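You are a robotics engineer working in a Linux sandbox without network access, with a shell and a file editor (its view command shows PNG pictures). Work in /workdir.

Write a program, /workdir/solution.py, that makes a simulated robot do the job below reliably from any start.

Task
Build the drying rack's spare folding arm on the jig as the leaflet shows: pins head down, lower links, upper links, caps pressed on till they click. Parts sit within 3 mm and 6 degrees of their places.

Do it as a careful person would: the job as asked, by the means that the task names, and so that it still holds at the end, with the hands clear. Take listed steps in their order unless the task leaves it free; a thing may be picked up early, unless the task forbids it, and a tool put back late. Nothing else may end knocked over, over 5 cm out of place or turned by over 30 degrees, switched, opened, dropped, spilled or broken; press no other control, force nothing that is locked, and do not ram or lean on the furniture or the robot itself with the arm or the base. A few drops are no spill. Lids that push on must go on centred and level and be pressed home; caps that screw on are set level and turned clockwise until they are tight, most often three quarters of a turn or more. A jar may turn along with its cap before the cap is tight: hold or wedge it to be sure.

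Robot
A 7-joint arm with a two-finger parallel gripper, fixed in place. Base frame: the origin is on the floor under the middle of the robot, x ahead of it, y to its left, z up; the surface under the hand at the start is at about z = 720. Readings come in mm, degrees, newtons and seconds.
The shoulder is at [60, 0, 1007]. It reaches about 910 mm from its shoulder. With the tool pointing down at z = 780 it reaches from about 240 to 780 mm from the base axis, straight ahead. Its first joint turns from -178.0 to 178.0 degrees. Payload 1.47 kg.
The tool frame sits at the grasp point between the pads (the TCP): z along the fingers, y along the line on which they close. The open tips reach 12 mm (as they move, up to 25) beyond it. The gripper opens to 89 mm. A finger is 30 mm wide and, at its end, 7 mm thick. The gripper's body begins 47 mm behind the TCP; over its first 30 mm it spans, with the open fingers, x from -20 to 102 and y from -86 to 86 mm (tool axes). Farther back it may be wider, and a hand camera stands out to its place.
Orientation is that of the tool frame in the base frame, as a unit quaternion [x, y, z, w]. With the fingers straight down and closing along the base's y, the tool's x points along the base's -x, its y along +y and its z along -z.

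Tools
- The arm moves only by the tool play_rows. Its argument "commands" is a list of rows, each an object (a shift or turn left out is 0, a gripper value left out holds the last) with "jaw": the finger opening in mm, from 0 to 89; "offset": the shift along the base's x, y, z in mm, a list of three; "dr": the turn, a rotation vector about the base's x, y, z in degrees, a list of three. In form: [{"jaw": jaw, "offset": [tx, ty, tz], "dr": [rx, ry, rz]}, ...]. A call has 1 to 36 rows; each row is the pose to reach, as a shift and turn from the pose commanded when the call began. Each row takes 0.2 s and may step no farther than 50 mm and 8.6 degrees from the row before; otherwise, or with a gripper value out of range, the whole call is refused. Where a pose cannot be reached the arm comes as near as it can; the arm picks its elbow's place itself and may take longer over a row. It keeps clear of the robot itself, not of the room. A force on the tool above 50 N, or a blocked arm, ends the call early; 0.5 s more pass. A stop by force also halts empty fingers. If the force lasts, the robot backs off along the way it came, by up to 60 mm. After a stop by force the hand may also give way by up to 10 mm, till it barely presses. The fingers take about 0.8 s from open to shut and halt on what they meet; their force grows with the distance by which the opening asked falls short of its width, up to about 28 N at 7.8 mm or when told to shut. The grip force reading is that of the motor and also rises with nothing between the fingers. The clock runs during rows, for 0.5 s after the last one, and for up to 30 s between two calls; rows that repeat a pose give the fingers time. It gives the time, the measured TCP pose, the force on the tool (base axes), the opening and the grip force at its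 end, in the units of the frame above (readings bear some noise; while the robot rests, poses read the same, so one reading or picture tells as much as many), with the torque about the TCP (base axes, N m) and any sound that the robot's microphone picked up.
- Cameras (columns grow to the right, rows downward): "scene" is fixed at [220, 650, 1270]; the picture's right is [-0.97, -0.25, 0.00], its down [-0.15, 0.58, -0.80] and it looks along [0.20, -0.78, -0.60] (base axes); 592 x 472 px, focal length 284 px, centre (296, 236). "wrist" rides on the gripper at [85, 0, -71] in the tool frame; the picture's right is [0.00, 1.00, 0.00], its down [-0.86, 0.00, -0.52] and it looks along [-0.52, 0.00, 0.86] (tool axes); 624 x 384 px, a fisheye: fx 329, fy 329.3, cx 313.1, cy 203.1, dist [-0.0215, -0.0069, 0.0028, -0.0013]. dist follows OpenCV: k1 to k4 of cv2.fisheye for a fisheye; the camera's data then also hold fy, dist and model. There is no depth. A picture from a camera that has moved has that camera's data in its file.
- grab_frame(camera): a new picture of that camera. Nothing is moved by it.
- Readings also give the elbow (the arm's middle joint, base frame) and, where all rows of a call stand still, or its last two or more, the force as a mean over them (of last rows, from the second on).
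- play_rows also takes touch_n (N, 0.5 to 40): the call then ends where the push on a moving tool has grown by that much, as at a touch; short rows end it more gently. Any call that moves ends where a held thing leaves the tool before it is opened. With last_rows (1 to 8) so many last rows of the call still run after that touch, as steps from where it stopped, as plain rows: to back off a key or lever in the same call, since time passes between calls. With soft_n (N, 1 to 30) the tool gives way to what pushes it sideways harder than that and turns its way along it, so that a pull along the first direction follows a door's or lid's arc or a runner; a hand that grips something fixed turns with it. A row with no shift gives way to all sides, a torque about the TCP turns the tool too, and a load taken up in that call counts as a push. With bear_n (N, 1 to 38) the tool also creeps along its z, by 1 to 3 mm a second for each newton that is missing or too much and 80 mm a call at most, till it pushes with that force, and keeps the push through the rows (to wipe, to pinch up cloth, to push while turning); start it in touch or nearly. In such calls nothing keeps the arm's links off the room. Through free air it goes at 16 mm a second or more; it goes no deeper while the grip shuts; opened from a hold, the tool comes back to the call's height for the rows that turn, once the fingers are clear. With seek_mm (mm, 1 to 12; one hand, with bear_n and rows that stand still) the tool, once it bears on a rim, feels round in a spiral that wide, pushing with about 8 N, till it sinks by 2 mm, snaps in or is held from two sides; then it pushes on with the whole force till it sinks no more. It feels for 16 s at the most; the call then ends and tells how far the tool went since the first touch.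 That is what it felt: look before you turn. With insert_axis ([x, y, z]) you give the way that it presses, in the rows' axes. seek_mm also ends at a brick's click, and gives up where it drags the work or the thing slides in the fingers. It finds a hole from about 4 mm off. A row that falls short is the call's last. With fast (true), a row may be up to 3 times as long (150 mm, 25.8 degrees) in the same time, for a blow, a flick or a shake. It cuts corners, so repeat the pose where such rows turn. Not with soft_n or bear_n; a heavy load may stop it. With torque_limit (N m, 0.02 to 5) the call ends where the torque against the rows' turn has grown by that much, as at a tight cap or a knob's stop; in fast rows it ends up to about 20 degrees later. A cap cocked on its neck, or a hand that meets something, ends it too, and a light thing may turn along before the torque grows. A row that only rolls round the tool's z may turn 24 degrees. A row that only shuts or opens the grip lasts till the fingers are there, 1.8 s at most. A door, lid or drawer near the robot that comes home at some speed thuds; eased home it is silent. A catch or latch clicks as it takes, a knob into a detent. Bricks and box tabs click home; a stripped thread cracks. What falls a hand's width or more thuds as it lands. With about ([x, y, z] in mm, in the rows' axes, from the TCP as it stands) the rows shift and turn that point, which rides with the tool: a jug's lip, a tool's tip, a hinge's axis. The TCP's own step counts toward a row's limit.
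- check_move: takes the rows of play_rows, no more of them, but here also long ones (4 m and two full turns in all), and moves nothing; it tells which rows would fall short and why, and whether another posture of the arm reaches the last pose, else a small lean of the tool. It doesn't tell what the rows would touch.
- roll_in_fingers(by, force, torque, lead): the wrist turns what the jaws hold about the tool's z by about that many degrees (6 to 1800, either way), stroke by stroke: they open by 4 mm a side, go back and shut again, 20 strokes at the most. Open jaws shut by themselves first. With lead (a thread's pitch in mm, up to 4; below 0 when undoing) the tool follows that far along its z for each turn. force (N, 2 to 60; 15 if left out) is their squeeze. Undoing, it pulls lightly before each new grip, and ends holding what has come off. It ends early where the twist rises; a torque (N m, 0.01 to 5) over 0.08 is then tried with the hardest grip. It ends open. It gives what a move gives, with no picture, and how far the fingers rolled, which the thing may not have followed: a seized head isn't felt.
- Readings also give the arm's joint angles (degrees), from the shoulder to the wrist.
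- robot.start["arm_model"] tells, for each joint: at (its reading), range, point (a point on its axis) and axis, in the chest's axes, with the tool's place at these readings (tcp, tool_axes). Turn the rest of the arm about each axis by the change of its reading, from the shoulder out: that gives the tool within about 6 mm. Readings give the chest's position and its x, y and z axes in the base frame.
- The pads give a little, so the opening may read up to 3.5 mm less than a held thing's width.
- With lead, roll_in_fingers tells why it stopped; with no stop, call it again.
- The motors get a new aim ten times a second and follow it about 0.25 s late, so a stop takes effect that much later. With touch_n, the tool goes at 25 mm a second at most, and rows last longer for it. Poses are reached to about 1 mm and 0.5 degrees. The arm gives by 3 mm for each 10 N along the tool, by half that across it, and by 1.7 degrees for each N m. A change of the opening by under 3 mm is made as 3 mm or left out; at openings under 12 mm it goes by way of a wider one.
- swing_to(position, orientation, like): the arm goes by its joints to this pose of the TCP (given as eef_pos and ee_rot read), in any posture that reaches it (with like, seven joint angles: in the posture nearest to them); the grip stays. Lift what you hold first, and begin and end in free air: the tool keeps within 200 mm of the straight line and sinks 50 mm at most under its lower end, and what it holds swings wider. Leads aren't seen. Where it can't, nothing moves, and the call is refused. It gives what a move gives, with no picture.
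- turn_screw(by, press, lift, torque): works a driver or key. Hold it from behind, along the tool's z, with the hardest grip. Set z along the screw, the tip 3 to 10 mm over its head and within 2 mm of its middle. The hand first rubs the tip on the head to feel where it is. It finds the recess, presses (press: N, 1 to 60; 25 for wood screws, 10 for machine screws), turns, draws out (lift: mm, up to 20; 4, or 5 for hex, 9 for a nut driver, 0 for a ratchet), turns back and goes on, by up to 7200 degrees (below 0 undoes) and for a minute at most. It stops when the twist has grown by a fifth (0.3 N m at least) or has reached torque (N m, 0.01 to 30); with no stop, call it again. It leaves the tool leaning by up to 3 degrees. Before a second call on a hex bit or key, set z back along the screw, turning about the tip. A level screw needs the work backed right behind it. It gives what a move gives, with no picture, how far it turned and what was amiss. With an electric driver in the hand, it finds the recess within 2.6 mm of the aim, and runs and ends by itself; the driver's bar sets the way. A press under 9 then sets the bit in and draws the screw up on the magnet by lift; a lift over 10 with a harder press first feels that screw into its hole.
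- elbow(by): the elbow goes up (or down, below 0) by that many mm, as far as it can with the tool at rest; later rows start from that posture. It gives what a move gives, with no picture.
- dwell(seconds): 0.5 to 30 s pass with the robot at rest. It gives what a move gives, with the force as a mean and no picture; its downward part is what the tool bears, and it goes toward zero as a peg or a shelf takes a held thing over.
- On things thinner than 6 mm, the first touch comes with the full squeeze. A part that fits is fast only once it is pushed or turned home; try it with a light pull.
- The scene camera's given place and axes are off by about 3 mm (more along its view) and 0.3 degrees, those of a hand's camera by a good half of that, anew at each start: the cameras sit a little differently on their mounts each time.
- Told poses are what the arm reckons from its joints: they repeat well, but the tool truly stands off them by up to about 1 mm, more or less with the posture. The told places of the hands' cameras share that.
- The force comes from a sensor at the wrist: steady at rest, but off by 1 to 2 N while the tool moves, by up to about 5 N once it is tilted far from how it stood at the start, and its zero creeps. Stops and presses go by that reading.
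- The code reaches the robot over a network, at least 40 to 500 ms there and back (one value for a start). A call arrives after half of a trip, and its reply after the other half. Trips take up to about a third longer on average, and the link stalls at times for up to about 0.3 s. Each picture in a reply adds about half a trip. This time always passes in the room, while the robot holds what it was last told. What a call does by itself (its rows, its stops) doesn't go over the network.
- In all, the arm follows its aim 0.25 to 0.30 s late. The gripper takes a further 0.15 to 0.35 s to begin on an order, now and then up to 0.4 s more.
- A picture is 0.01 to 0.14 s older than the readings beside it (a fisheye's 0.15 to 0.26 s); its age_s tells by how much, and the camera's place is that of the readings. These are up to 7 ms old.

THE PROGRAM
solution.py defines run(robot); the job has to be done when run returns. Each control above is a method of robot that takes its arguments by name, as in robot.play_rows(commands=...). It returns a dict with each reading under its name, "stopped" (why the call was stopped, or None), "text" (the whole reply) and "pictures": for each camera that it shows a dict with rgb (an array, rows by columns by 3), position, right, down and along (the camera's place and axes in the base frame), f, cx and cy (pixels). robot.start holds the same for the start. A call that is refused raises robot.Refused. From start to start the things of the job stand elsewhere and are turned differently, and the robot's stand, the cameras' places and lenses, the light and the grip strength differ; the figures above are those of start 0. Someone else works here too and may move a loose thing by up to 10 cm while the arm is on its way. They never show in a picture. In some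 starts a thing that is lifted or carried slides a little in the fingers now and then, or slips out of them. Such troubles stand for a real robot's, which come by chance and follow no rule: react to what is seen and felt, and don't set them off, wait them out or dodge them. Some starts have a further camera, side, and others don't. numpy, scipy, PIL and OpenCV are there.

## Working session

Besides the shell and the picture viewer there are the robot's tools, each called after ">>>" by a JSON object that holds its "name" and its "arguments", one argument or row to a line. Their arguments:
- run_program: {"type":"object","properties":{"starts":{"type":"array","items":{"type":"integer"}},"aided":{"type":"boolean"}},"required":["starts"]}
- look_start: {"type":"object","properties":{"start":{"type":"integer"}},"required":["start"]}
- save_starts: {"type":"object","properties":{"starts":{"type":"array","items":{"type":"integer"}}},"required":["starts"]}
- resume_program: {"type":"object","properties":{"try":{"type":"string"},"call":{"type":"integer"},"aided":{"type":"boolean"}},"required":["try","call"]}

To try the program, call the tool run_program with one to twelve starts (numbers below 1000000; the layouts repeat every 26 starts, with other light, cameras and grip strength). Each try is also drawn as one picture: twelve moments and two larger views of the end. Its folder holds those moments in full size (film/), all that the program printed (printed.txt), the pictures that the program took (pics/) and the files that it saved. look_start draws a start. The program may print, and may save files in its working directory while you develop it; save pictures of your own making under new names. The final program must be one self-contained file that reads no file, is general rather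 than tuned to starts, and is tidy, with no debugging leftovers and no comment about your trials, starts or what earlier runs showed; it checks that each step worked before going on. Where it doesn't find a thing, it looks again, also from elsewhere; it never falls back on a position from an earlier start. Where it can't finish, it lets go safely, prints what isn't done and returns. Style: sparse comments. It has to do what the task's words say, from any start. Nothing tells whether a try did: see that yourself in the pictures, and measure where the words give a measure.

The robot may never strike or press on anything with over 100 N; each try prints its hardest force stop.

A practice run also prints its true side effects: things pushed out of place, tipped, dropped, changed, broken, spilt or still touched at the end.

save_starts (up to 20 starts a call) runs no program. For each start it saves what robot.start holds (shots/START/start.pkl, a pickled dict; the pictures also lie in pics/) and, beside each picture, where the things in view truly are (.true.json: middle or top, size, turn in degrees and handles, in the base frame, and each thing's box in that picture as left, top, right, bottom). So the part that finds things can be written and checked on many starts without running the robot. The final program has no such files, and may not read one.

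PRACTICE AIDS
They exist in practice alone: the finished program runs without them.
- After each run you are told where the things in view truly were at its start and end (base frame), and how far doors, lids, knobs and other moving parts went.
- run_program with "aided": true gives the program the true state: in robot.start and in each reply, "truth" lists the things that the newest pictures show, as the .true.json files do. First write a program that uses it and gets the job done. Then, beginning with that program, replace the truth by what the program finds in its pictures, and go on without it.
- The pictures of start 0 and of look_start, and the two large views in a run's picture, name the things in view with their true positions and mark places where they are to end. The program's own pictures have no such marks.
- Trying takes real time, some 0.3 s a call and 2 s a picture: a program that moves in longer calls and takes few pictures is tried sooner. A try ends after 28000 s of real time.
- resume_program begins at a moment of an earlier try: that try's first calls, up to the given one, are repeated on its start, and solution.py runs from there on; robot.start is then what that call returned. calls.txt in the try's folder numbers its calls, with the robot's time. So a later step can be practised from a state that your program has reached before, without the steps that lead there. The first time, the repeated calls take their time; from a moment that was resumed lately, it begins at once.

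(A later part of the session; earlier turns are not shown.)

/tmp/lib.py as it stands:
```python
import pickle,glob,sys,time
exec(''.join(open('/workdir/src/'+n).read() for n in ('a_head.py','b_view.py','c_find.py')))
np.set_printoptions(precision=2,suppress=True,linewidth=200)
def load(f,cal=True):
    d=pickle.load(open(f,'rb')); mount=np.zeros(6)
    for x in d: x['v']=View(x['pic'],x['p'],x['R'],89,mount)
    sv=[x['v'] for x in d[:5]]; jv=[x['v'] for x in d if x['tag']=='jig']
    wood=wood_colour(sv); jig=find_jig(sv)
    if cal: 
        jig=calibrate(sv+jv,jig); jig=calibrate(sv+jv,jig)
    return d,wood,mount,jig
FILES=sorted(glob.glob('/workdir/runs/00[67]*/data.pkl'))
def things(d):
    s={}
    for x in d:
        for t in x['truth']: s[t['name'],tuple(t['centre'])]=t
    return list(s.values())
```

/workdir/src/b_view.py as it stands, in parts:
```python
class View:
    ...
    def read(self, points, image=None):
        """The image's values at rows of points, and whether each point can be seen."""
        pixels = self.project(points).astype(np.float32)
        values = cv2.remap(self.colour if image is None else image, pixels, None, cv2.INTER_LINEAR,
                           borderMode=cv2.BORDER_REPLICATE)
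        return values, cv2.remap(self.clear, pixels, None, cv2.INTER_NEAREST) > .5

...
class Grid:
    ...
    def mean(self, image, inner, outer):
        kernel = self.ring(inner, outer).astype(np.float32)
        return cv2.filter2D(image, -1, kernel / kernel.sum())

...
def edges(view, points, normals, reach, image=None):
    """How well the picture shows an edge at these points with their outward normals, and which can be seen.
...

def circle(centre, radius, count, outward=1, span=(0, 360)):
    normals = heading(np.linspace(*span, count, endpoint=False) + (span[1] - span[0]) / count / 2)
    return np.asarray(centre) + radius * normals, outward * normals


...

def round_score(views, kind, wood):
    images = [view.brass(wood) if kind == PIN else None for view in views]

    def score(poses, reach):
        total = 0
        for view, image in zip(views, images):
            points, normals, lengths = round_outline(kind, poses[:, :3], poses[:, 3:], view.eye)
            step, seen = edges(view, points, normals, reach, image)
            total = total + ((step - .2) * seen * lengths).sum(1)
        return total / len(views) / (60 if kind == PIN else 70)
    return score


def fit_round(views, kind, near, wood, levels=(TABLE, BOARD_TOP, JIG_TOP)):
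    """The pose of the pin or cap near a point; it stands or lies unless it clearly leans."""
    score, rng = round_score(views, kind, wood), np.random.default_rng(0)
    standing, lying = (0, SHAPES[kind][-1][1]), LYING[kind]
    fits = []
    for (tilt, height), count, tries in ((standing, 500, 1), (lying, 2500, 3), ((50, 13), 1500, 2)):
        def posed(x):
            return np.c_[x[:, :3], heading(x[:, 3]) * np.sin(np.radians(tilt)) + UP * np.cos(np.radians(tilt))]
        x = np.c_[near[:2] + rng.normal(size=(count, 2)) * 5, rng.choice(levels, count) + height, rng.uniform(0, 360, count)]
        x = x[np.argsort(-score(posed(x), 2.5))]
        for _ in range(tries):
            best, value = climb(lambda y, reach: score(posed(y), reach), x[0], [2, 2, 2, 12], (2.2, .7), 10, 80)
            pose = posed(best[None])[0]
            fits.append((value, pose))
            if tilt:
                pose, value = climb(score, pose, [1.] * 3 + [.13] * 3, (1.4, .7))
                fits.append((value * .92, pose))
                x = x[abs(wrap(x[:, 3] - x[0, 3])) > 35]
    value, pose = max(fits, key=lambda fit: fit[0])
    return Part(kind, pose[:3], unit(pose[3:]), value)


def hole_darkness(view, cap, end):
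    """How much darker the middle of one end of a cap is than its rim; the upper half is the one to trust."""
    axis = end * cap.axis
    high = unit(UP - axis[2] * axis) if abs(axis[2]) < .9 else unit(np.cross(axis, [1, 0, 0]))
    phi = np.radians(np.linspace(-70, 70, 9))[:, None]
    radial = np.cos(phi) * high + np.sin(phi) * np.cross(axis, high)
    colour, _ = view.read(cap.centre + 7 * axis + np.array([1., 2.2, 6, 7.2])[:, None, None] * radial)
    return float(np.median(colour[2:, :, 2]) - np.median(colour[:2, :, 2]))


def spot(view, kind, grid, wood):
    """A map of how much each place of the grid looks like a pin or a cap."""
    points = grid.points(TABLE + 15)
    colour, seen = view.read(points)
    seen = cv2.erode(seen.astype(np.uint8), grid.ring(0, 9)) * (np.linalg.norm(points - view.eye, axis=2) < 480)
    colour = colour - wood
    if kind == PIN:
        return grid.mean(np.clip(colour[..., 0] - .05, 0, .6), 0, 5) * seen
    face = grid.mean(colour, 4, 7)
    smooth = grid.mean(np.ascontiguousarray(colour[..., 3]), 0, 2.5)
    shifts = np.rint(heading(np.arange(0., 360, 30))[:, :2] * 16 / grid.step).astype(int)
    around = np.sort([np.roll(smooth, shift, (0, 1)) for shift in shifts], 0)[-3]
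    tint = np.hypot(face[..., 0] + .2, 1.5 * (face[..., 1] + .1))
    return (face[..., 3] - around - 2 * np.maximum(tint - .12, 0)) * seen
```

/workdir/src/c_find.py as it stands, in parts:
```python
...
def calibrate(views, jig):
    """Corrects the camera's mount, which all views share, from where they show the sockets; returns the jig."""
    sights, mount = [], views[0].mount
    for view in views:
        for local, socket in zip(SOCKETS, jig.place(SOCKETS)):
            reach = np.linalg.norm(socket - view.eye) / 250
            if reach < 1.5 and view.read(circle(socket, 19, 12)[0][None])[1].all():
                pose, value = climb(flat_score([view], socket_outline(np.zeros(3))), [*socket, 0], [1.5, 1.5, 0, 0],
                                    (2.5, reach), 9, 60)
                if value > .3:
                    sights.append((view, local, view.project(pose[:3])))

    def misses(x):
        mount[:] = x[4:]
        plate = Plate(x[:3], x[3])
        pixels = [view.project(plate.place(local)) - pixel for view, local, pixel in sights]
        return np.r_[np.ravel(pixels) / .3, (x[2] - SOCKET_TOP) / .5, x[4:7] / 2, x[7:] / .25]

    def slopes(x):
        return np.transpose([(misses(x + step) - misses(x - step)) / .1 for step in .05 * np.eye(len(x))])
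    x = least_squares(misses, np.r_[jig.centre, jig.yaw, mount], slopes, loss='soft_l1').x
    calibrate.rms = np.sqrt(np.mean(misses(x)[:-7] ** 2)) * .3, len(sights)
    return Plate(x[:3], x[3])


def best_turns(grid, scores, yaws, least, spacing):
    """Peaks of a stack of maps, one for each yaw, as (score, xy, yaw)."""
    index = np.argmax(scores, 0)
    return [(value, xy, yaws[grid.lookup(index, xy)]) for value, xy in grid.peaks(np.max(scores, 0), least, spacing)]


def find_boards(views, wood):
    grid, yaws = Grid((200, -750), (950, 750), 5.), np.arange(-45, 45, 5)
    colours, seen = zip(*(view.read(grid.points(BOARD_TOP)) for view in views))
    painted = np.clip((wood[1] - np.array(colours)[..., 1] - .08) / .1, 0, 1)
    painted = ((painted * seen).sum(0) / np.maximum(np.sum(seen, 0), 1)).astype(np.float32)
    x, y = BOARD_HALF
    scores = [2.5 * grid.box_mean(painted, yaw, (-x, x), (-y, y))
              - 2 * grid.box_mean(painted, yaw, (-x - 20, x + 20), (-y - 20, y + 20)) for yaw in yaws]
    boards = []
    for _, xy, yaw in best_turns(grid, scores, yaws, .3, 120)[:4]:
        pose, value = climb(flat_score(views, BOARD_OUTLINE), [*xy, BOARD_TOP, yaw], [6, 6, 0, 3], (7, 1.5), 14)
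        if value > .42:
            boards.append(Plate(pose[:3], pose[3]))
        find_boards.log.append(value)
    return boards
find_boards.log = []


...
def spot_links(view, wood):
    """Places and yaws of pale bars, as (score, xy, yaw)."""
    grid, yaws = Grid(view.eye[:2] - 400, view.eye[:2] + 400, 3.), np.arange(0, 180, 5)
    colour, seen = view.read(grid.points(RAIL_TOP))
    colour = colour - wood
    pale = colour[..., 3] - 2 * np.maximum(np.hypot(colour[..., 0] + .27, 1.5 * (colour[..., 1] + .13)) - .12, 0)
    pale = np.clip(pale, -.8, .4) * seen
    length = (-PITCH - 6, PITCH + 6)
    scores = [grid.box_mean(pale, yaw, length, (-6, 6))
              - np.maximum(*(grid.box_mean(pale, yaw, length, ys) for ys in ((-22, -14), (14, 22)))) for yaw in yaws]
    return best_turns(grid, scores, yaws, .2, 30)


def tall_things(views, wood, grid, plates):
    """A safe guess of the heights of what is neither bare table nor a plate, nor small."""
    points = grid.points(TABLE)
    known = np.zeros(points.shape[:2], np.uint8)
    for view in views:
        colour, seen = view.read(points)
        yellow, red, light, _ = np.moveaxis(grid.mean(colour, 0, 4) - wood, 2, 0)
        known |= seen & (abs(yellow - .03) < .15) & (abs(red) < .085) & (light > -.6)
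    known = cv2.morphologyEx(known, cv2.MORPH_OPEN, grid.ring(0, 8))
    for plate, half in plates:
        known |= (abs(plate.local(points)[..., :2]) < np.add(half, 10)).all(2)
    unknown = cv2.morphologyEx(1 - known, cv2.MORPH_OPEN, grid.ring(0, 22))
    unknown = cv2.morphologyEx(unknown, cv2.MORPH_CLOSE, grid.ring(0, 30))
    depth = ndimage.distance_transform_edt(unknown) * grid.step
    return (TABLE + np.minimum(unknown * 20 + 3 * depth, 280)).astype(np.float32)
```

View /workdir/v/m.png

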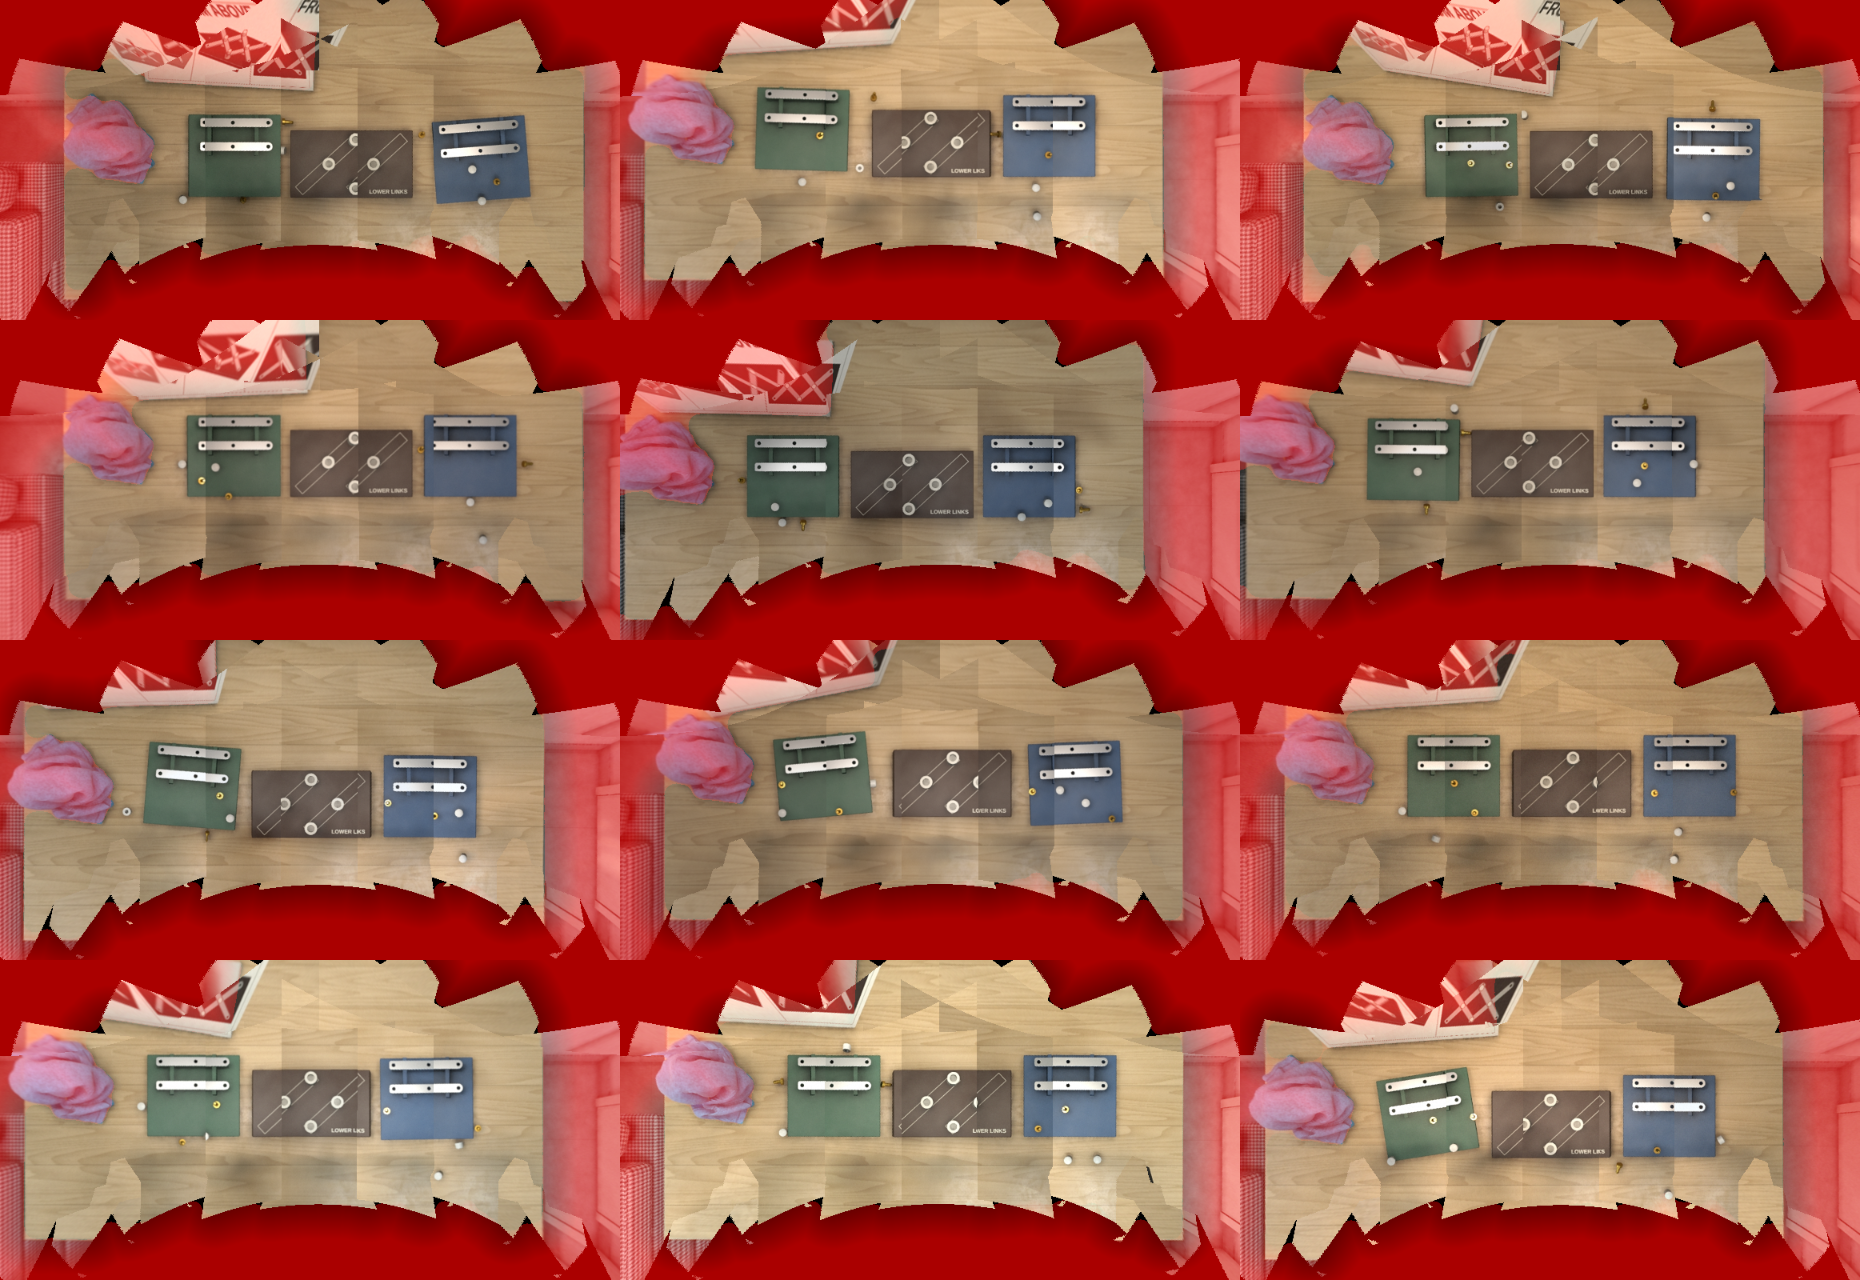

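```bash
cd /workdir && cat > /tmp/t5.py <<'E'
exec(open('/tmp/lib.py').read())
rows=[]
for s in ('15','34','47'):
    f=[f for f in FILES if f'start{s}/' in f][0]; d,wood,mount,jig=load(f,False)
    for x in d[1:2]:
        c=cv2.GaussianBlur(x['v'].colour,(0,0),1.5)-wood
        g=lambda a,k: np.dstack([np.clip(128+a*k,0,255).astype(np.uint8)]*3)
        rows.append(np.hstack([x['pic']['rgb'][...,::-1],g(c[...,0],500),g(c[...,1],1000)]))
        if s=='15': print(c[5:70:8,200:330:16,0],c[5:70:8,200:330:16,1],c[5:70:8,200:330:16,2],sep='\n')
cv2.imwrite('v/m.png',np.vstack(rows))
E
python3 /tmp/t5.py
```

```text
[[-0.24 -0.23 -0.24 -0.25 -0.25 -0.26 -0.26 -0.26 -0.26]
 [-0.06 -0.13 -0.2  -0.23 -0.24 -0.25 -0.25 -0.26 -0.26]
 [ 0.04  0.04  0.04  0.05  0.   -0.11 -0.23 -0.25 -0.26]
 [ 0.05  0.05  0.06  0.06  0.04  0.04  0.04  0.03 -0.17]
 [ 0.05  0.05  0.05  0.05  0.05  0.05  0.03  0.03  0.04]
 [ 0.05  0.05  0.05  0.05  0.04  0.05  0.06  0.04  0.02]
 [ 0.04  0.04  0.05  0.05  0.04  0.05  0.05  0.04  0.03]
 [ 0.03  0.06  0.06  0.04  0.04  0.03  0.04  0.03  0.03]
 [ 0.03 -0.    0.02  0.03  0.05  0.04  0.04  0.03  0.02]]
[[-0.12 -0.12 -0.12 -0.13 -0.13 -0.13 -0.13 -0.13 -0.13]
 [-0.03 -0.06 -0.1  -0.11 -0.12 -0.12 -0.13 -0.13 -0.13]
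 [ 0.03  0.03  0.02  0.02  0.01 -0.05 -0.12 -0.12 -0.13]
 [ 0.03  0.03  0.03  0.04  0.03  0.03  0.03  0.02 -0.08]
 [ 0.03  0.03  0.03  0.03  0.03  0.04  0.02  0.02  0.02]
 [ 0.03  0.03  0.04  0.03  0.02  0.03  0.03  0.03  0.02]
 [ 0.02  0.02  0.02  0.03  0.02  0.03  0.02  0.03  0.02]
 [ 0.02  0.03  0.03  0.02  0.02  0.02  0.03  0.03  0.02]
 [ 0.02 -0.03  0.01  0.02  0.03  0.03  0.03  0.02  0.01]]
[[ 0.07  0.06  0.1   0.15  0.18  0.22  0.25  0.27  0.23]
 [-0.39 -0.23 -0.06  0.04  0.07  0.14  0.2   0.23  0.26]
 [-0.27 -0.31 -0.32 -0.39 -0.38 -0.23  0.09  0.13  0.2 ]
 [-0.2  -0.23 -0.25 -0.26 -0.23 -0.21 -0.29 -0.39 -0.04]
 [-0.14 -0.14 -0.17 -0.2  -0.21 -0.18 -0.13 -0.13 -0.19]
 [-0.12 -0.12 -0.13 -0.15 -0.13 -0.13 -0.15 -0.11 -0.06]
 [-0.1  -0.1  -0.13 -0.17 -0.14 -0.1  -0.09 -0.08 -0.07]
 [-0.08 -0.15 -0.16 -0.14 -0.11 -0.07 -0.11 -0.1  -0.04]
 [-0.12 -0.24 -0.21 -0.24 -0.2  -0.14 -0.1  -0.07 -0.02]]
```

View /workdir/v/m.png

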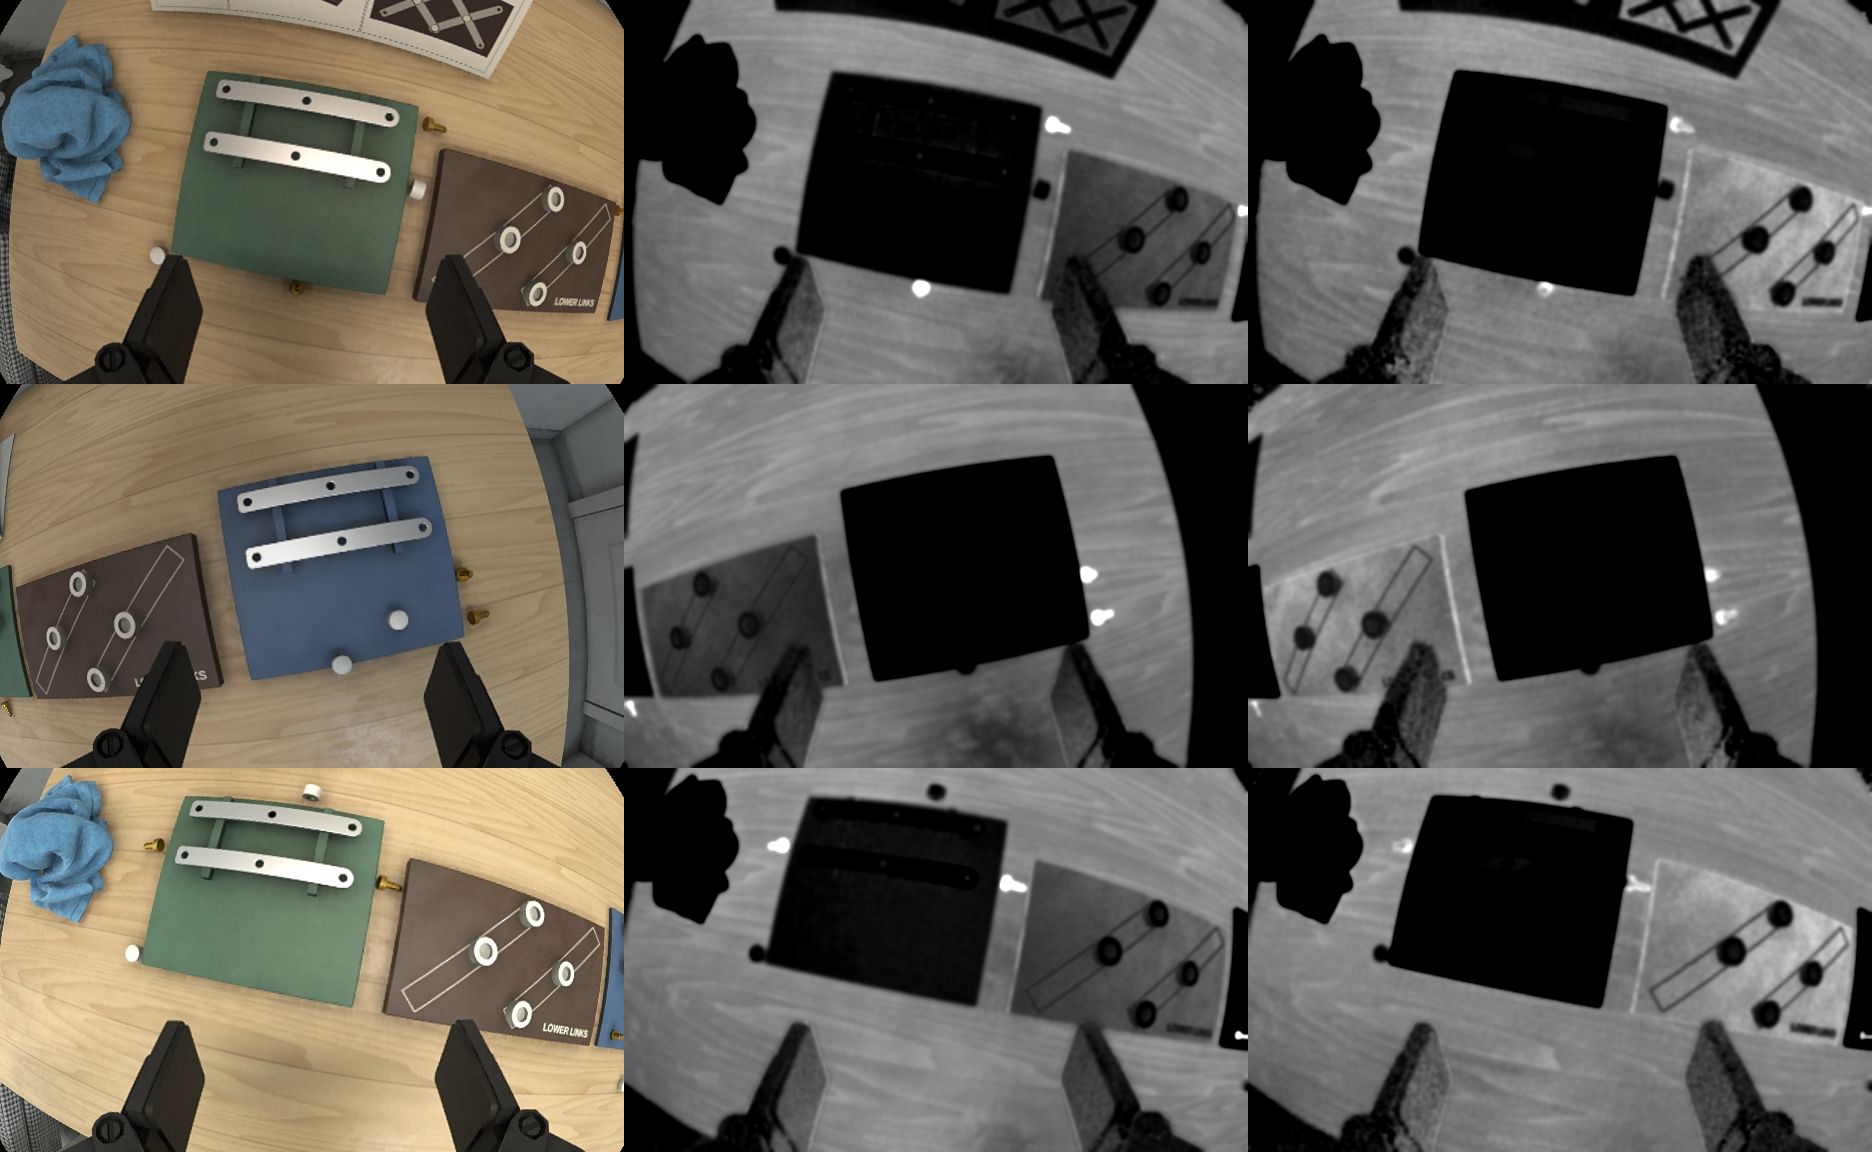

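```bash
cd /workdir && python3 - <<'E'
import pickle,numpy as np
np.set_printoptions(precision=2,suppress=True,linewidth=200)
d=pickle.load(open('shots/3/start.pkl','rb'))
print(d.keys()); print(d['arm_model'])
for s in range(0,26,3):
    d=pickle.load(open(f'shots/{s}/start.pkl','rb')); print(d['chest position'],d['chest axes'],d['eef_pos'],d['ee_rot'],d['joint angles'])
E
cat e.py; tail -c 1500 runs/010_start0/printed.txt; sed -n 1,12p runs/010_start0/calls.txt
```

```text
dict_keys(['stopped', 'text', 'time_s', 'eef_pos', 'ee_rot', 'ft_force', 'ft_torque', 'grip_width', 'grasp_force', 'joint angles', 'elbow', 'chest position', 'chest axes', 'pictures', 'arm_model'])
{'at': [-105.74, -47.47, 64.38, 121.87, 41.87, 85.15, 124.62], 'range': [[-175.0, 175.0], [-116.0, 118.0], [-175.0, 175.0], [-3.0, 181.0], [-175.0, 175.0], [-95.0, 178.0], [-175.0, 175.0]], 'point': [[60.0, 0.0, 0.0], [60.0, 0.0, 0.0], [118.6, 207.8, 198.1], [160.0, 180.2, 214.8], [398.6, -75.9, 242.8], [398.6, -75.9, 242.8], [441.6, -138.3, 145.6]], 'axis': [[0.0, 0.0, 1.0], [0.9625, -0.2712, 0.0], [0.1999, 0.7093, 0.676], [0.5815, 0.4694, -0.6645], [0.5642, -0.8211, -0.0863], [0.8242, 0.5663, 0.0007], [-0.0004, 0.0019, -1.0]], 'slides': [False, False, False, False, False, False, False], 'tcp': [441.6, -138.0, -4.2], 'tool_axes': [[-1.0, 0.0022, 0.0004], [0.0022, 1.0, 0.0019], [-0.0004, 0.0019, -1.0]]}
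[-0.1, -0.1, 1007.0] [[1.0, 0.0, 0.0], [0.0, 1.0, 0.0], [0.0, 0.0, 1.0]] [404.5, -224.3, 1027.3] [-0.001, 1.0, 0.0, 0.0] [-42.2, -13.1, 8.3, 120.6, 1.9, 72.4, 145.2]
[-0.1, -0.1, 1007.0] [[1.0, 0.0, 0.0], [0.0, 1.0, 0.0], [0.0, 0.0, 1.0]] [441.8, -137.9, 1002.6] [0.001, 1.0, 0.001, 0.0] [-105.7, -47.5, 64.4, 121.9, 41.9, 85.2, 124.6]
[-0.1, -0.1, 1007.2] [[1.0, 0.0, 0.0], [0.0, 1.0, 0.0], [0.0, 0.0, 1.0]] [306.1, 373.4, 1019.5] [0.0, 1.0, 0.0, 0.0] [55.4, -5.9, 1.1, 114.8, 0.2, 71.1, -123.5]
[-0.1, 0.0, 1007.0] [[1.0, 0.0, 0.0], [0.0, 1.0, 0.0], [0.0, 0.0, 1.0]] [326.5, 151.3, 1034.5] [-0.001, 1.0, 0.0, 0.0] [59.0, -37.4, -22.1, 136.1, -13.5, 79.6, -136.5]
[0.0, 0.0, 1007.0] [[1.0, 0.0, 0.0], [0.0, 1.0, 0.0], [0.0, 0.0, 1.0]] [447.5, -119.3, 1017.4] [0.0, 1.0, 0.0, 0.0] [-102.4, -46.5, 63.0, 120.1, 40.4, 86.5, 128.0]
[-0.1, 0.0, 1007.0] [[1.0, 0.0, 0.0], [0.0, 1.0, 0.0], [0.0, 0.0, 1.0]] [391.9, 11.0, 1053.8] [0.001, 1.0, 0.001, 0.0] [55.5, -40.0, -38.6, 128.4, -23.6, 85.2, -153.8]
[0.1, -0.0, 1007.2] [[1.0, 0.0, 0.0], [0.0, 1.0, 0.0], [0.0, 0.0, 1.0]] [446.3, 292.8, 1035.7] [0.001, 1.0, 0.0, -0.001] [34.8, 1.1, 2.4, 104.3, 0.0, 74.6, -142.8]
[-0.0, 0.1, 1007.1] [[1.0, 0.0, 0.0], [0.0, 1.0, 0.0], [0.0, 0.0, 1.0]] [459.9, -55.0, 1049.5] [0.0, 1.0, 0.001, 0.0] [-93.9, -46.2, 60.3, 115.7, 38.9, 91.3, 137.6]
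[-0.1, -0.3, 1007.0] [[1.0, 0.0, 0.0], [0.0, 1.0, 0.0], [0.0, 0.0, 1.0]] [422.1, 7.0, 1068.0] [0.0, 1.0, 0.0, -0.001] [77.5, -46.8, -50.9, 119.9, -34.5, 93.3, -144.9]
def run(robot):
    a=Arm(robot)
    def show(tag,r):
        extra={k:v for k,v in r.items() if k not in ('stopped','text','time_s','eef_pos','ee_rot','ft_force','mean force','ft_torque','grip_width','grasp_force','joint angles','elbow',"joints allow a turn about the tool's z of",'chest position','chest axes','truth','pictures')}
        lines=[l for l in r['text'].split('\n') if l.split(':')[0] not in r and 'force on the tool changed' not in l]
        print(tag,r['time_s'],a.p,r['ft_force'],r['ft_torque'],r['grip_width'],(r['stopped'] or '')[:30],extra,lines)
    def pick(p,R,z,jaw):
        a.swing([p[0],p[1],830],R); a.go([p[0],p[1],z],R,jaw,hold=4); show('grip',a.grip(0)); a.go([p[0],p[1],830],R); a.look()
    def seek(n,mm):
        return a.note(robot.play_rows(commands=[{'jaw':0}]*3,bear_n=n,seek_mm=mm))
    S=[np.array([538+x,20+y]) for x,y in [(55,0),(0,60),(0,-60),(-55,0)]]
    R=hand(0)
    for s,(x,y,z),off in zip(S,[(477,273,729),(529,203,729),(371,-247,720),(529,-210,729)],[(1.5,0),(0,-2),(-2,2),(0,0)]):
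        pick([x-7,y],R,z+35,30)
        t=s+off-[7,0]
        a.swing([*t,830],R); a.go([*t,790],R)
        show('touch',a.go([*t,778],R,step=1,hold=0,touch_n=3))
        show('seek',seek(8,4)); a.look()
        a.grip(20); a.go([*a.p[:2],830],R); a.look()
    # links: (middle, pinned end, level)
    for (x,y,yaw),(m,e,zb),off in zip([(591,312,-95),(578,-275,-90),(646,307,-95),(633,-275,-90)],[(1,0,752),(2,3,752),(1,3,757),(2,0,757)],[(0,0),(1,0),(0,1.5),(-1.5,1)]):
        u=(S[e]-S[m])/81.4; ang=np.degrees(np.arctan2(u[1],u[0]))
        if abs(ang-yaw)>90: yaw+=180
        d=np.array([np.cos(np.radians(yaw)),np.sin(np.radians(yaw))])
        pick(np.array([x,y])+30*d,hand(yaw),741-2+25,36)
        t=S[m]+30*u+off; R=hand(ang)
        a.swing([*t,830],R); a.look(); a.go([*t,772+23+4],R); a.look()
        show('touch',a.go([*t,zb+23-3],R,step=1,hold=0,touch_n=4)); a.look()
        if a.p[2]>zb+23+2: show('seek',seek(8,4))
        a.grip(28); a.go([*a.p[:2],830],R); a.look()
    R=hand(0)
    for s,(x,y,z),off in zip(S,[(447,330,720),(555,360,729),(527,-351,729),(463,-266,729)],[(0,0),(1,0),(0,-1.5),(-2,2)]):
        pick([x,y],R,z+3+25,36)
        t=s+off
        a.swing([*t,830],R); a.look(); a.go([*t,772+28+3],R); a.look()
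        show('touch',a.go([*t,762+28-3],R,step=1,hold=0,touch_n=4))
        show('seek',seek(35,4)); a.look()
        a.grip(30); a.go([*a.p[:2],830],R); a.look()
    a.go([480,20,900],R); a.look()
manded pose now lies on the row's line, as far along as the tool got"} []
seek 262.6 [538.5  79.6 788.1] [0.4, 0.4, -0.4] [-0.05, 0.06, 0.0] 18.8 stopped in row 3: it sank and  {'the tool went since the first touch': [-0.8, -1.0, -3.2], 'heard': 'snap', 'stopped in row 3': 'it sank and bears again, or is held from two sides; the commanded pose is now the measured one'} []
grip 273.6 [ 526.7 -352.2  755.9] [0.3, 0.2, 0.0] [-0.02, 0.02, 0.0] 18.8  {} []
touch 281.2 [538.9 -41.9 798.6] [0.2, 0.6, 0.6] [-0.05, 0.03, 0.01] 18.8 stopped in row 10: the force o {'stopped in row 10': "the force on the tool changed by as much as was asked; the commanded pose now lies on the row's line, as far along as the tool got"} []
seek 288.8 [537.5 -38.9 787.3] [-0.7, -0.4, 2.7] [-0.07, 0.07, 0.0] 18.8 stopped in row 3: it sank and  {'the tool went since the first touch': [-2.2, 3.0, -11.1], 'heard': 'snap', 'stopped in row 3': 'it sank and bears again, or is held from two sides; the commanded pose is now the measured one'} []
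grip 299.3 [ 462.2 -267.3  757.6] [0.5, 0.3, 0.1] [-0.04, 0.05, 0.0] 0.0  {} []
touch 307.1 [481.   21.9 796.3] [-1.0, -0.2, 4.1] [-0.09, 0.05, 0.01] 0.0 stopped in row 10: the force o {'stopped in row 10': "the force on the tool changed by as much as was asked; the commanded pose now lies on the row's line, as far along as the tool got"} []
seek 324.4 [483.2  22.4 796.8] [-2.9, -1.2, 9.0] [-0.15, 0.11, -0.01] 0.0  {'the tool went since the first touch': [1.2, 0.7, 0.3]} []
1 3.1 s swing_to
2 5.0 s play_rows
3 6.9 s play_rows
4 8.3 s play_rows
5 8.5 s grab_frame
6 11.0 s swing_to
7 13.1 s play_rows
8 15.2 s play_rows
9 22.7 s play_rows
10 22.9 s grab_frame
11 24.7 s play_rows
12 26.1 s play_rows
```

```bash
cd /workdir && cat > src/a_head.py <<'E'
"""Builds the drying rack's spare folding arm on its jig: pins, lower links, upper links, caps.

Lengths are in mm and angles in degrees, in the base frame unless named otherwise.
"""
from dataclasses import dataclass, field
from itertools import product

import cv2
import numpy as np
from scipy import ndimage
from scipy.optimize import least_squares
from scipy.spatial.transform import Rotation

TABLE, BOARD_TOP, JIG_TOP, RAIL_TOP, SOCKET_TOP = 720., 729., 732., 741., 752.
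SOCKET_DEPTH, SOCKET_OUTER, SOCKET_INNER = 6., 14., 8.5
SOCKETS = np.array([[55., 0, 0], [0, 60, 0], [0, -60, 0], [-55, 0, 0]])
JIG_HALF, BOARD_HALF = (80., 150.), (100., 115.)
RAILS, RAIL_HALF = np.array([[48., 53, 12], [48, -53, 12]]), (46., 4.5)
PITCH, LINK_HALF, LINK_THICK, LINK_HOLE = 81.4, 10., 5., 4.5
PIN, CAP, LINK = 'pin', 'cap', 'link'
# Coaxial cylinders (from, to, radius), measured from the middle along the axis that points up when assembled.
SHAPES = {PIN: [(-13., -7., 7.9), (-7., 13., 3.9)], CAP: [(-7., 7., 9.4)]}
# Resting poses (tilt, height of the middle).
STANDING, LYING = {PIN: (0., 13.), CAP: (0., 7.)}, {PIN: (103., 5.8), CAP: (90., 9.4)}
GRIP_WIDTH = {PIN: 7.8, CAP: 18.8, LINK: 20.}

PAD_HALF, PAD_THICK, PAD_REACH = 15., 7., 25.
HOVER = 825.
UP = np.array([0., 0, 1])


class Trouble(Exception):
    """The job can't go on."""


class Dropped(Exception):
    """The held part has left the fingers."""


def unit(v):
    v = np.asarray(v, float)
    return v / np.maximum(np.linalg.norm(v, axis=-1, keepdims=True), 1e-9)


def turn(vector):
    return Rotation.from_rotvec(np.radians(vector)).as_matrix()


def heading(yaw):
    a = np.radians(yaw)
    return np.stack([np.cos(a), np.sin(a), 0 * a], -1)


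def yaw_of(v):
    return float(np.degrees(np.arctan2(v[1], v[0])))


def angle(a, b):
    return float(np.degrees(np.arccos(np.clip(unit(a) @ unit(b), -1, 1))))


def wrap(a):
    return (a + 180) % 360 - 180


def apart(a, b):
    return float(np.hypot(a[0] - b[0], a[1] - b[1]))


def at(p, z):
    return np.array([p[0], p[1], z], float)


def hand(yaw, tilt=0.):
    """Fingers down with the camera towards yaw; a positive tilt raises the camera's side."""
    return turn([0, 0, yaw]) @ turn([0, -tilt, 0]) @ np.diag([1., -1, -1])


def disc(radius):
    return cv2.getStructuringElement(cv2.MORPH_ELLIPSE, (2 * radius + 1,) * 2)


def box_points(xs, ys, zs):
    return np.stack(np.meshgrid(xs, ys, zs), -1).reshape(-1, 3).astype(float)


@dataclass(eq=False)
class Part:
    """A pin, cap or link. A link's centre lies on its top face and its axis points to its square end."""
    kind: str
    centre: np.ndarray
    axis: np.ndarray
    score: float = 0.
    missed: list = field(default_factory=list)

    @property
    def tilt(self):
        return angle(self.axis, UP)

    def moved(self, rotation, shift):
        return Part(self.kind, rotation @ self.centre + shift, rotation @ self.axis, self.score, self.missed)

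    def hull(self, up=UP):
        """Points on the part's edges."""
        if self.kind == LINK:
            local = box_points(np.linspace(-1, 1, 15) * (PITCH + LINK_HALF), [-LINK_HALF, LINK_HALF], [0, -LINK_THICK])
        else:
            local = np.concatenate([np.c_[np.full(16, end), radius * heading(np.arange(16) * 22.5)[:, :2]]
                                    for *ends, radius in SHAPES[self.kind] for end in ends])
        side = unit(np.cross(up + [1e-3, 2e-3, 0], self.axis))
        return self.centre + local @ np.array([self.axis, side, np.cross(self.axis, side)])


@dataclass
class Plate:
    """A level rectangle, its corners rounded outwards by radius."""
    centre: np.ndarray
    yaw: float = 0.
    half: tuple = (0., 0.)
    radius: float = 0.

    def place(self, local):
        return self.centre + np.asarray(local) @ turn([0, 0, self.yaw]).T

    def distance(self, points):
        local = (points - self.centre) @ turn([0, 0, self.yaw])
        return np.linalg.norm(np.maximum(abs(local[..., :2]) - self.half, 0), axis=-1) - self.radius
E
python3 - <<'E'
s=open('/workdir/src/b_view.py').read()
a=s.index('def circle'); b=s.index('def round_score')
s=s[:a]+'''def circle(centre, radius, count, pale=1, span=(0, 360)):
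    """Flat outlines are rows of point, normal (away from the pale side) and height of the wall below."""
    normals = heading(np.linspace(*span, count, endpoint=False) + (span[1] - span[0]) / count / 2)
    return np.c_[np.asarray(centre) + radius * normals, pale * normals, np.zeros(count)]


def segment(a, b, normal, count, wall=0.):
    return np.c_[np.linspace(a, b, count), np.tile([*normal, wall], (count, 1))]


def slab(half, z, wall):
    x, y = half
    return np.vstack([segment([s * x, 5 - y, z], [s * x, y - 5, z], [-s, 0, 0], 16, wall) for s in (-1, 1)]
                     + [segment([5 - x, s * y, z], [x - 5, s * y, z], [0, -s, 0], 16, wall) for s in (-1, 1)])


def socket_outline(centre):
    return np.vstack([circle(centre, SOCKET_OUTER, 20), circle(centre, SOCKET_INNER, 12, -1)])


JIG_OUTLINE = np.vstack([socket_outline(s) for s in SOCKETS] + [slab(JIG_HALF, JIG_TOP - SOCKET_TOP, JIG_TOP - TABLE)])
BOARD_OUTLINE = slab(BOARD_HALF, 0, BOARD_TOP - TABLE)
LINK_OUTLINE = np.vstack(
    [circle([x, 0, 0], LINK_HOLE, 12, -1) for x in (-PITCH, 0, PITCH)]
    + [segment([-PITCH, s * LINK_HALF, 0], [PITCH, s * LINK_HALF, 0], [0, s, 0], 20) for s in (-1, 1)]
    + [circle([s * PITCH, 0, 0], LINK_HALF, 3, span=(70 - 90 * s, 110 - 90 * s)) for s in (-1, 1)])


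def flat_score(views, outline):
    """Scores a flat outline at poses (x, y, z, yaw) or (x, y, z, yaw, rise of its x axis)."""
    def score(poses, reach):
        rise = poses[:, 4] if poses.shape[1] > 4 else 0 * poses[:, 3]
        frames = Rotation.from_euler('yz', np.c_[-rise, poses[:, 3]], degrees=True).as_matrix().transpose(0, 2, 1)
        points, normals = poses[:, None, :3] + outline[:, :3] @ frames, outline[:, 3:6] @ frames
        found = []
        for view in views:
            walls = outline[:, 6:] * (((view.eye - points) * normals).sum(-1, keepdims=True) < 0)
            found.append(edges(view, points - walls * UP, normals, reach))
        step, seen = np.concatenate(found, 2)
        return (step * seen).sum(1) / np.maximum(seen.sum(1), .3 * seen.shape[1])
    return score


'''+s[b:]
s=s.replace('''    standing, lying = (0, SHAPES[kind][-1][1]), LYING[kind]
''','').replace("((standing, 500, 1), (lying, 2500, 3), ((50, 13), 1500, 2))","((STANDING[kind], 500, 1), (LYING[kind], 2500, 3), ((50, 13), 1500, 2))")
s=s.replace("def fit_round(views, kind, near, wood, levels=(TABLE, BOARD_TOP, JIG_TOP)):","def fit_round(views, kind, near, wood, levels):")
s=s.replace('''            step, seen = edges(view, points, normals, reach, image)
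''','''            far = max(1., np.linalg.norm(poses[0, :3] - view.eye) / 220)
            step, seen = edges(view, points, normals, reach * far, image)
''')
s=s.replace('''    value, pose = max(fits, key=lambda fit: fit[0])
    return Part(kind, pose[:3], unit(pose[3:]), value)
''','''    value, pose = max(fits, key=lambda fit: fit[0])
    part = Part(kind, pose[:3], unit(pose[3:]), value)
    if kind == CAP and hole_evidence(views, part, 1) > hole_evidence(views, part, -1):
        part.axis = -part.axis
    return part
''')
a=s.index('def hole_darkness'); b=s.index('def spot')
s=s[:a]+'''def hole_evidence(views, cap, end):
    """Above zero if one end of a cap shows a dark middle, below if it shows a plain face."""
    axis = end * cap.axis
    high = unit(UP - axis[2] * axis) if abs(axis[2]) < .9 else unit(np.cross(axis, [1, 0, 0]))
    phi = np.radians(np.linspace(-70, 70, 9))[:, None]
    radial = np.cos(phi) * high + np.sin(phi) * np.cross(axis, high)
    evidence = 0.
    for view in views:
        colour, seen = view.read(cap.centre + 7 * axis + np.array([1., 2.2, 6, 7.2])[:, None, None] * radial)
        darkness = np.median(colour[2:, :, 2]) - np.median(colour[:2, :, 2])
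        evidence += (darkness - .22) * max(unit(view.eye - cap.centre) @ axis - .2, 0) * seen.all()
    return evidence


'''+s[b:]
open('/workdir/src/b_view.py','w').write(s)

s=open('/workdir/src/c_find.py').read()
s=s.replace("view.read(circle(socket, 19, 12)[0][None])[1].all()","view.read(circle(socket, 19, 12)[None, :, :3])[1].all()")
s=s.replace("    calibrate.rms = np.sqrt(np.mean(misses(x)[:-7] ** 2)) * .3, len(sights)\n","")
s=s.replace("    return Plate(x[:3], x[3])\n\n\ndef best","    mount[:] = x[4:]\n    return Plate(at(x, SOCKET_TOP), x[3])\n\n\ndef best")
s=s.replace('''        if value > .42:
            boards.append(Plate(pose[:3], pose[3]))
        find_boards.log.append(value)
    return boards
find_boards.log = []
''','''        if value > .42 and all(apart(pose, board.centre) > 100 for board in boards):
            boards.append(Plate(pose[:3], pose[3], BOARD_HALF))
    return boards
''')
s=s.replace("best_turns(grid, scores, yaws, .2, 30)","best_turns(grid, scores, yaws, .4, 30)")
s=s.replace('''    for plate, half in plates:
        known |= (abs(plate.local(points)[..., :2]) < np.add(half, 10)).all(2)
''','''    for plate in plates:
        known |= plate.distance(points) < 12
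''')
open('/workdir/src/c_find.py','w').write(s)
E
cat > /tmp/t4.py <<'E'
exec(open('/tmp/lib.py').read())
from multiprocessing import Pool
def work(f):
    d,wood,mount,jig=load(f); sv=[x['v'] for x in d[:5]]; T=things(d)
    B=find_boards(sv,wood); o=f[14:25]
    for b in B:
        t=min((t for t in T if 'board' in t['name']),key=lambda t:apart(t['centre'],b.centre)); o+=' %s %.1f'%((b.centre-t['centre'])[:2],wrap(2*(b.yaw-t['yaw']-90))/2)
    return o
if __name__=='__main__':
    cv2.setNumThreads(1)
    print('\n'.join(Pool(2).map(work,FILES)))
E
export OMP_NUM_THREADS=1; time python3 /tmp/t4.py
```

```text
006_start15 [ 0.29 -2.18] 0.5 [-0.04 -0.59] -0.4
006_start18 [-0.83 -0.14] 0.0 [-0.73  0.23] 0.4
007_start28 [-0.9 -0.9] 0.4 [-1.94  1.67] -0.1
007_start32 [-0.26 -0.44] -0.2 [-0.74  0.67] 0.0
007_start34 [-0.54 -1.29] 0.1 [-0.59 -0.09] 0.0
007_start36 [-0.08 -2.36] 0.1 [-1.15 -3.18] 0.0
007_start39 [-0.1  -0.13] 0.5 [-0.45 -1.97] -0.2
007_start42 [ 0.1  -0.51] 0.2 [-0.61 -0.56] -0.1
007_start45 [-0.29  0.07] -0.0 [-0.37  0.32] -0.2
007_start46 [0.63 0.17] -0.4 [ 0.06 -0.09] -0.3
007_start47 [-0.62 -0.41] -0.3 [-1.13 -0.48] -0.1
007_start51 [-1.35 -0.38] -0.1 [ 0.39 -0.29] 0.2
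real	0m11.205s
user	0m19.804s
sys	0m0.835s
```

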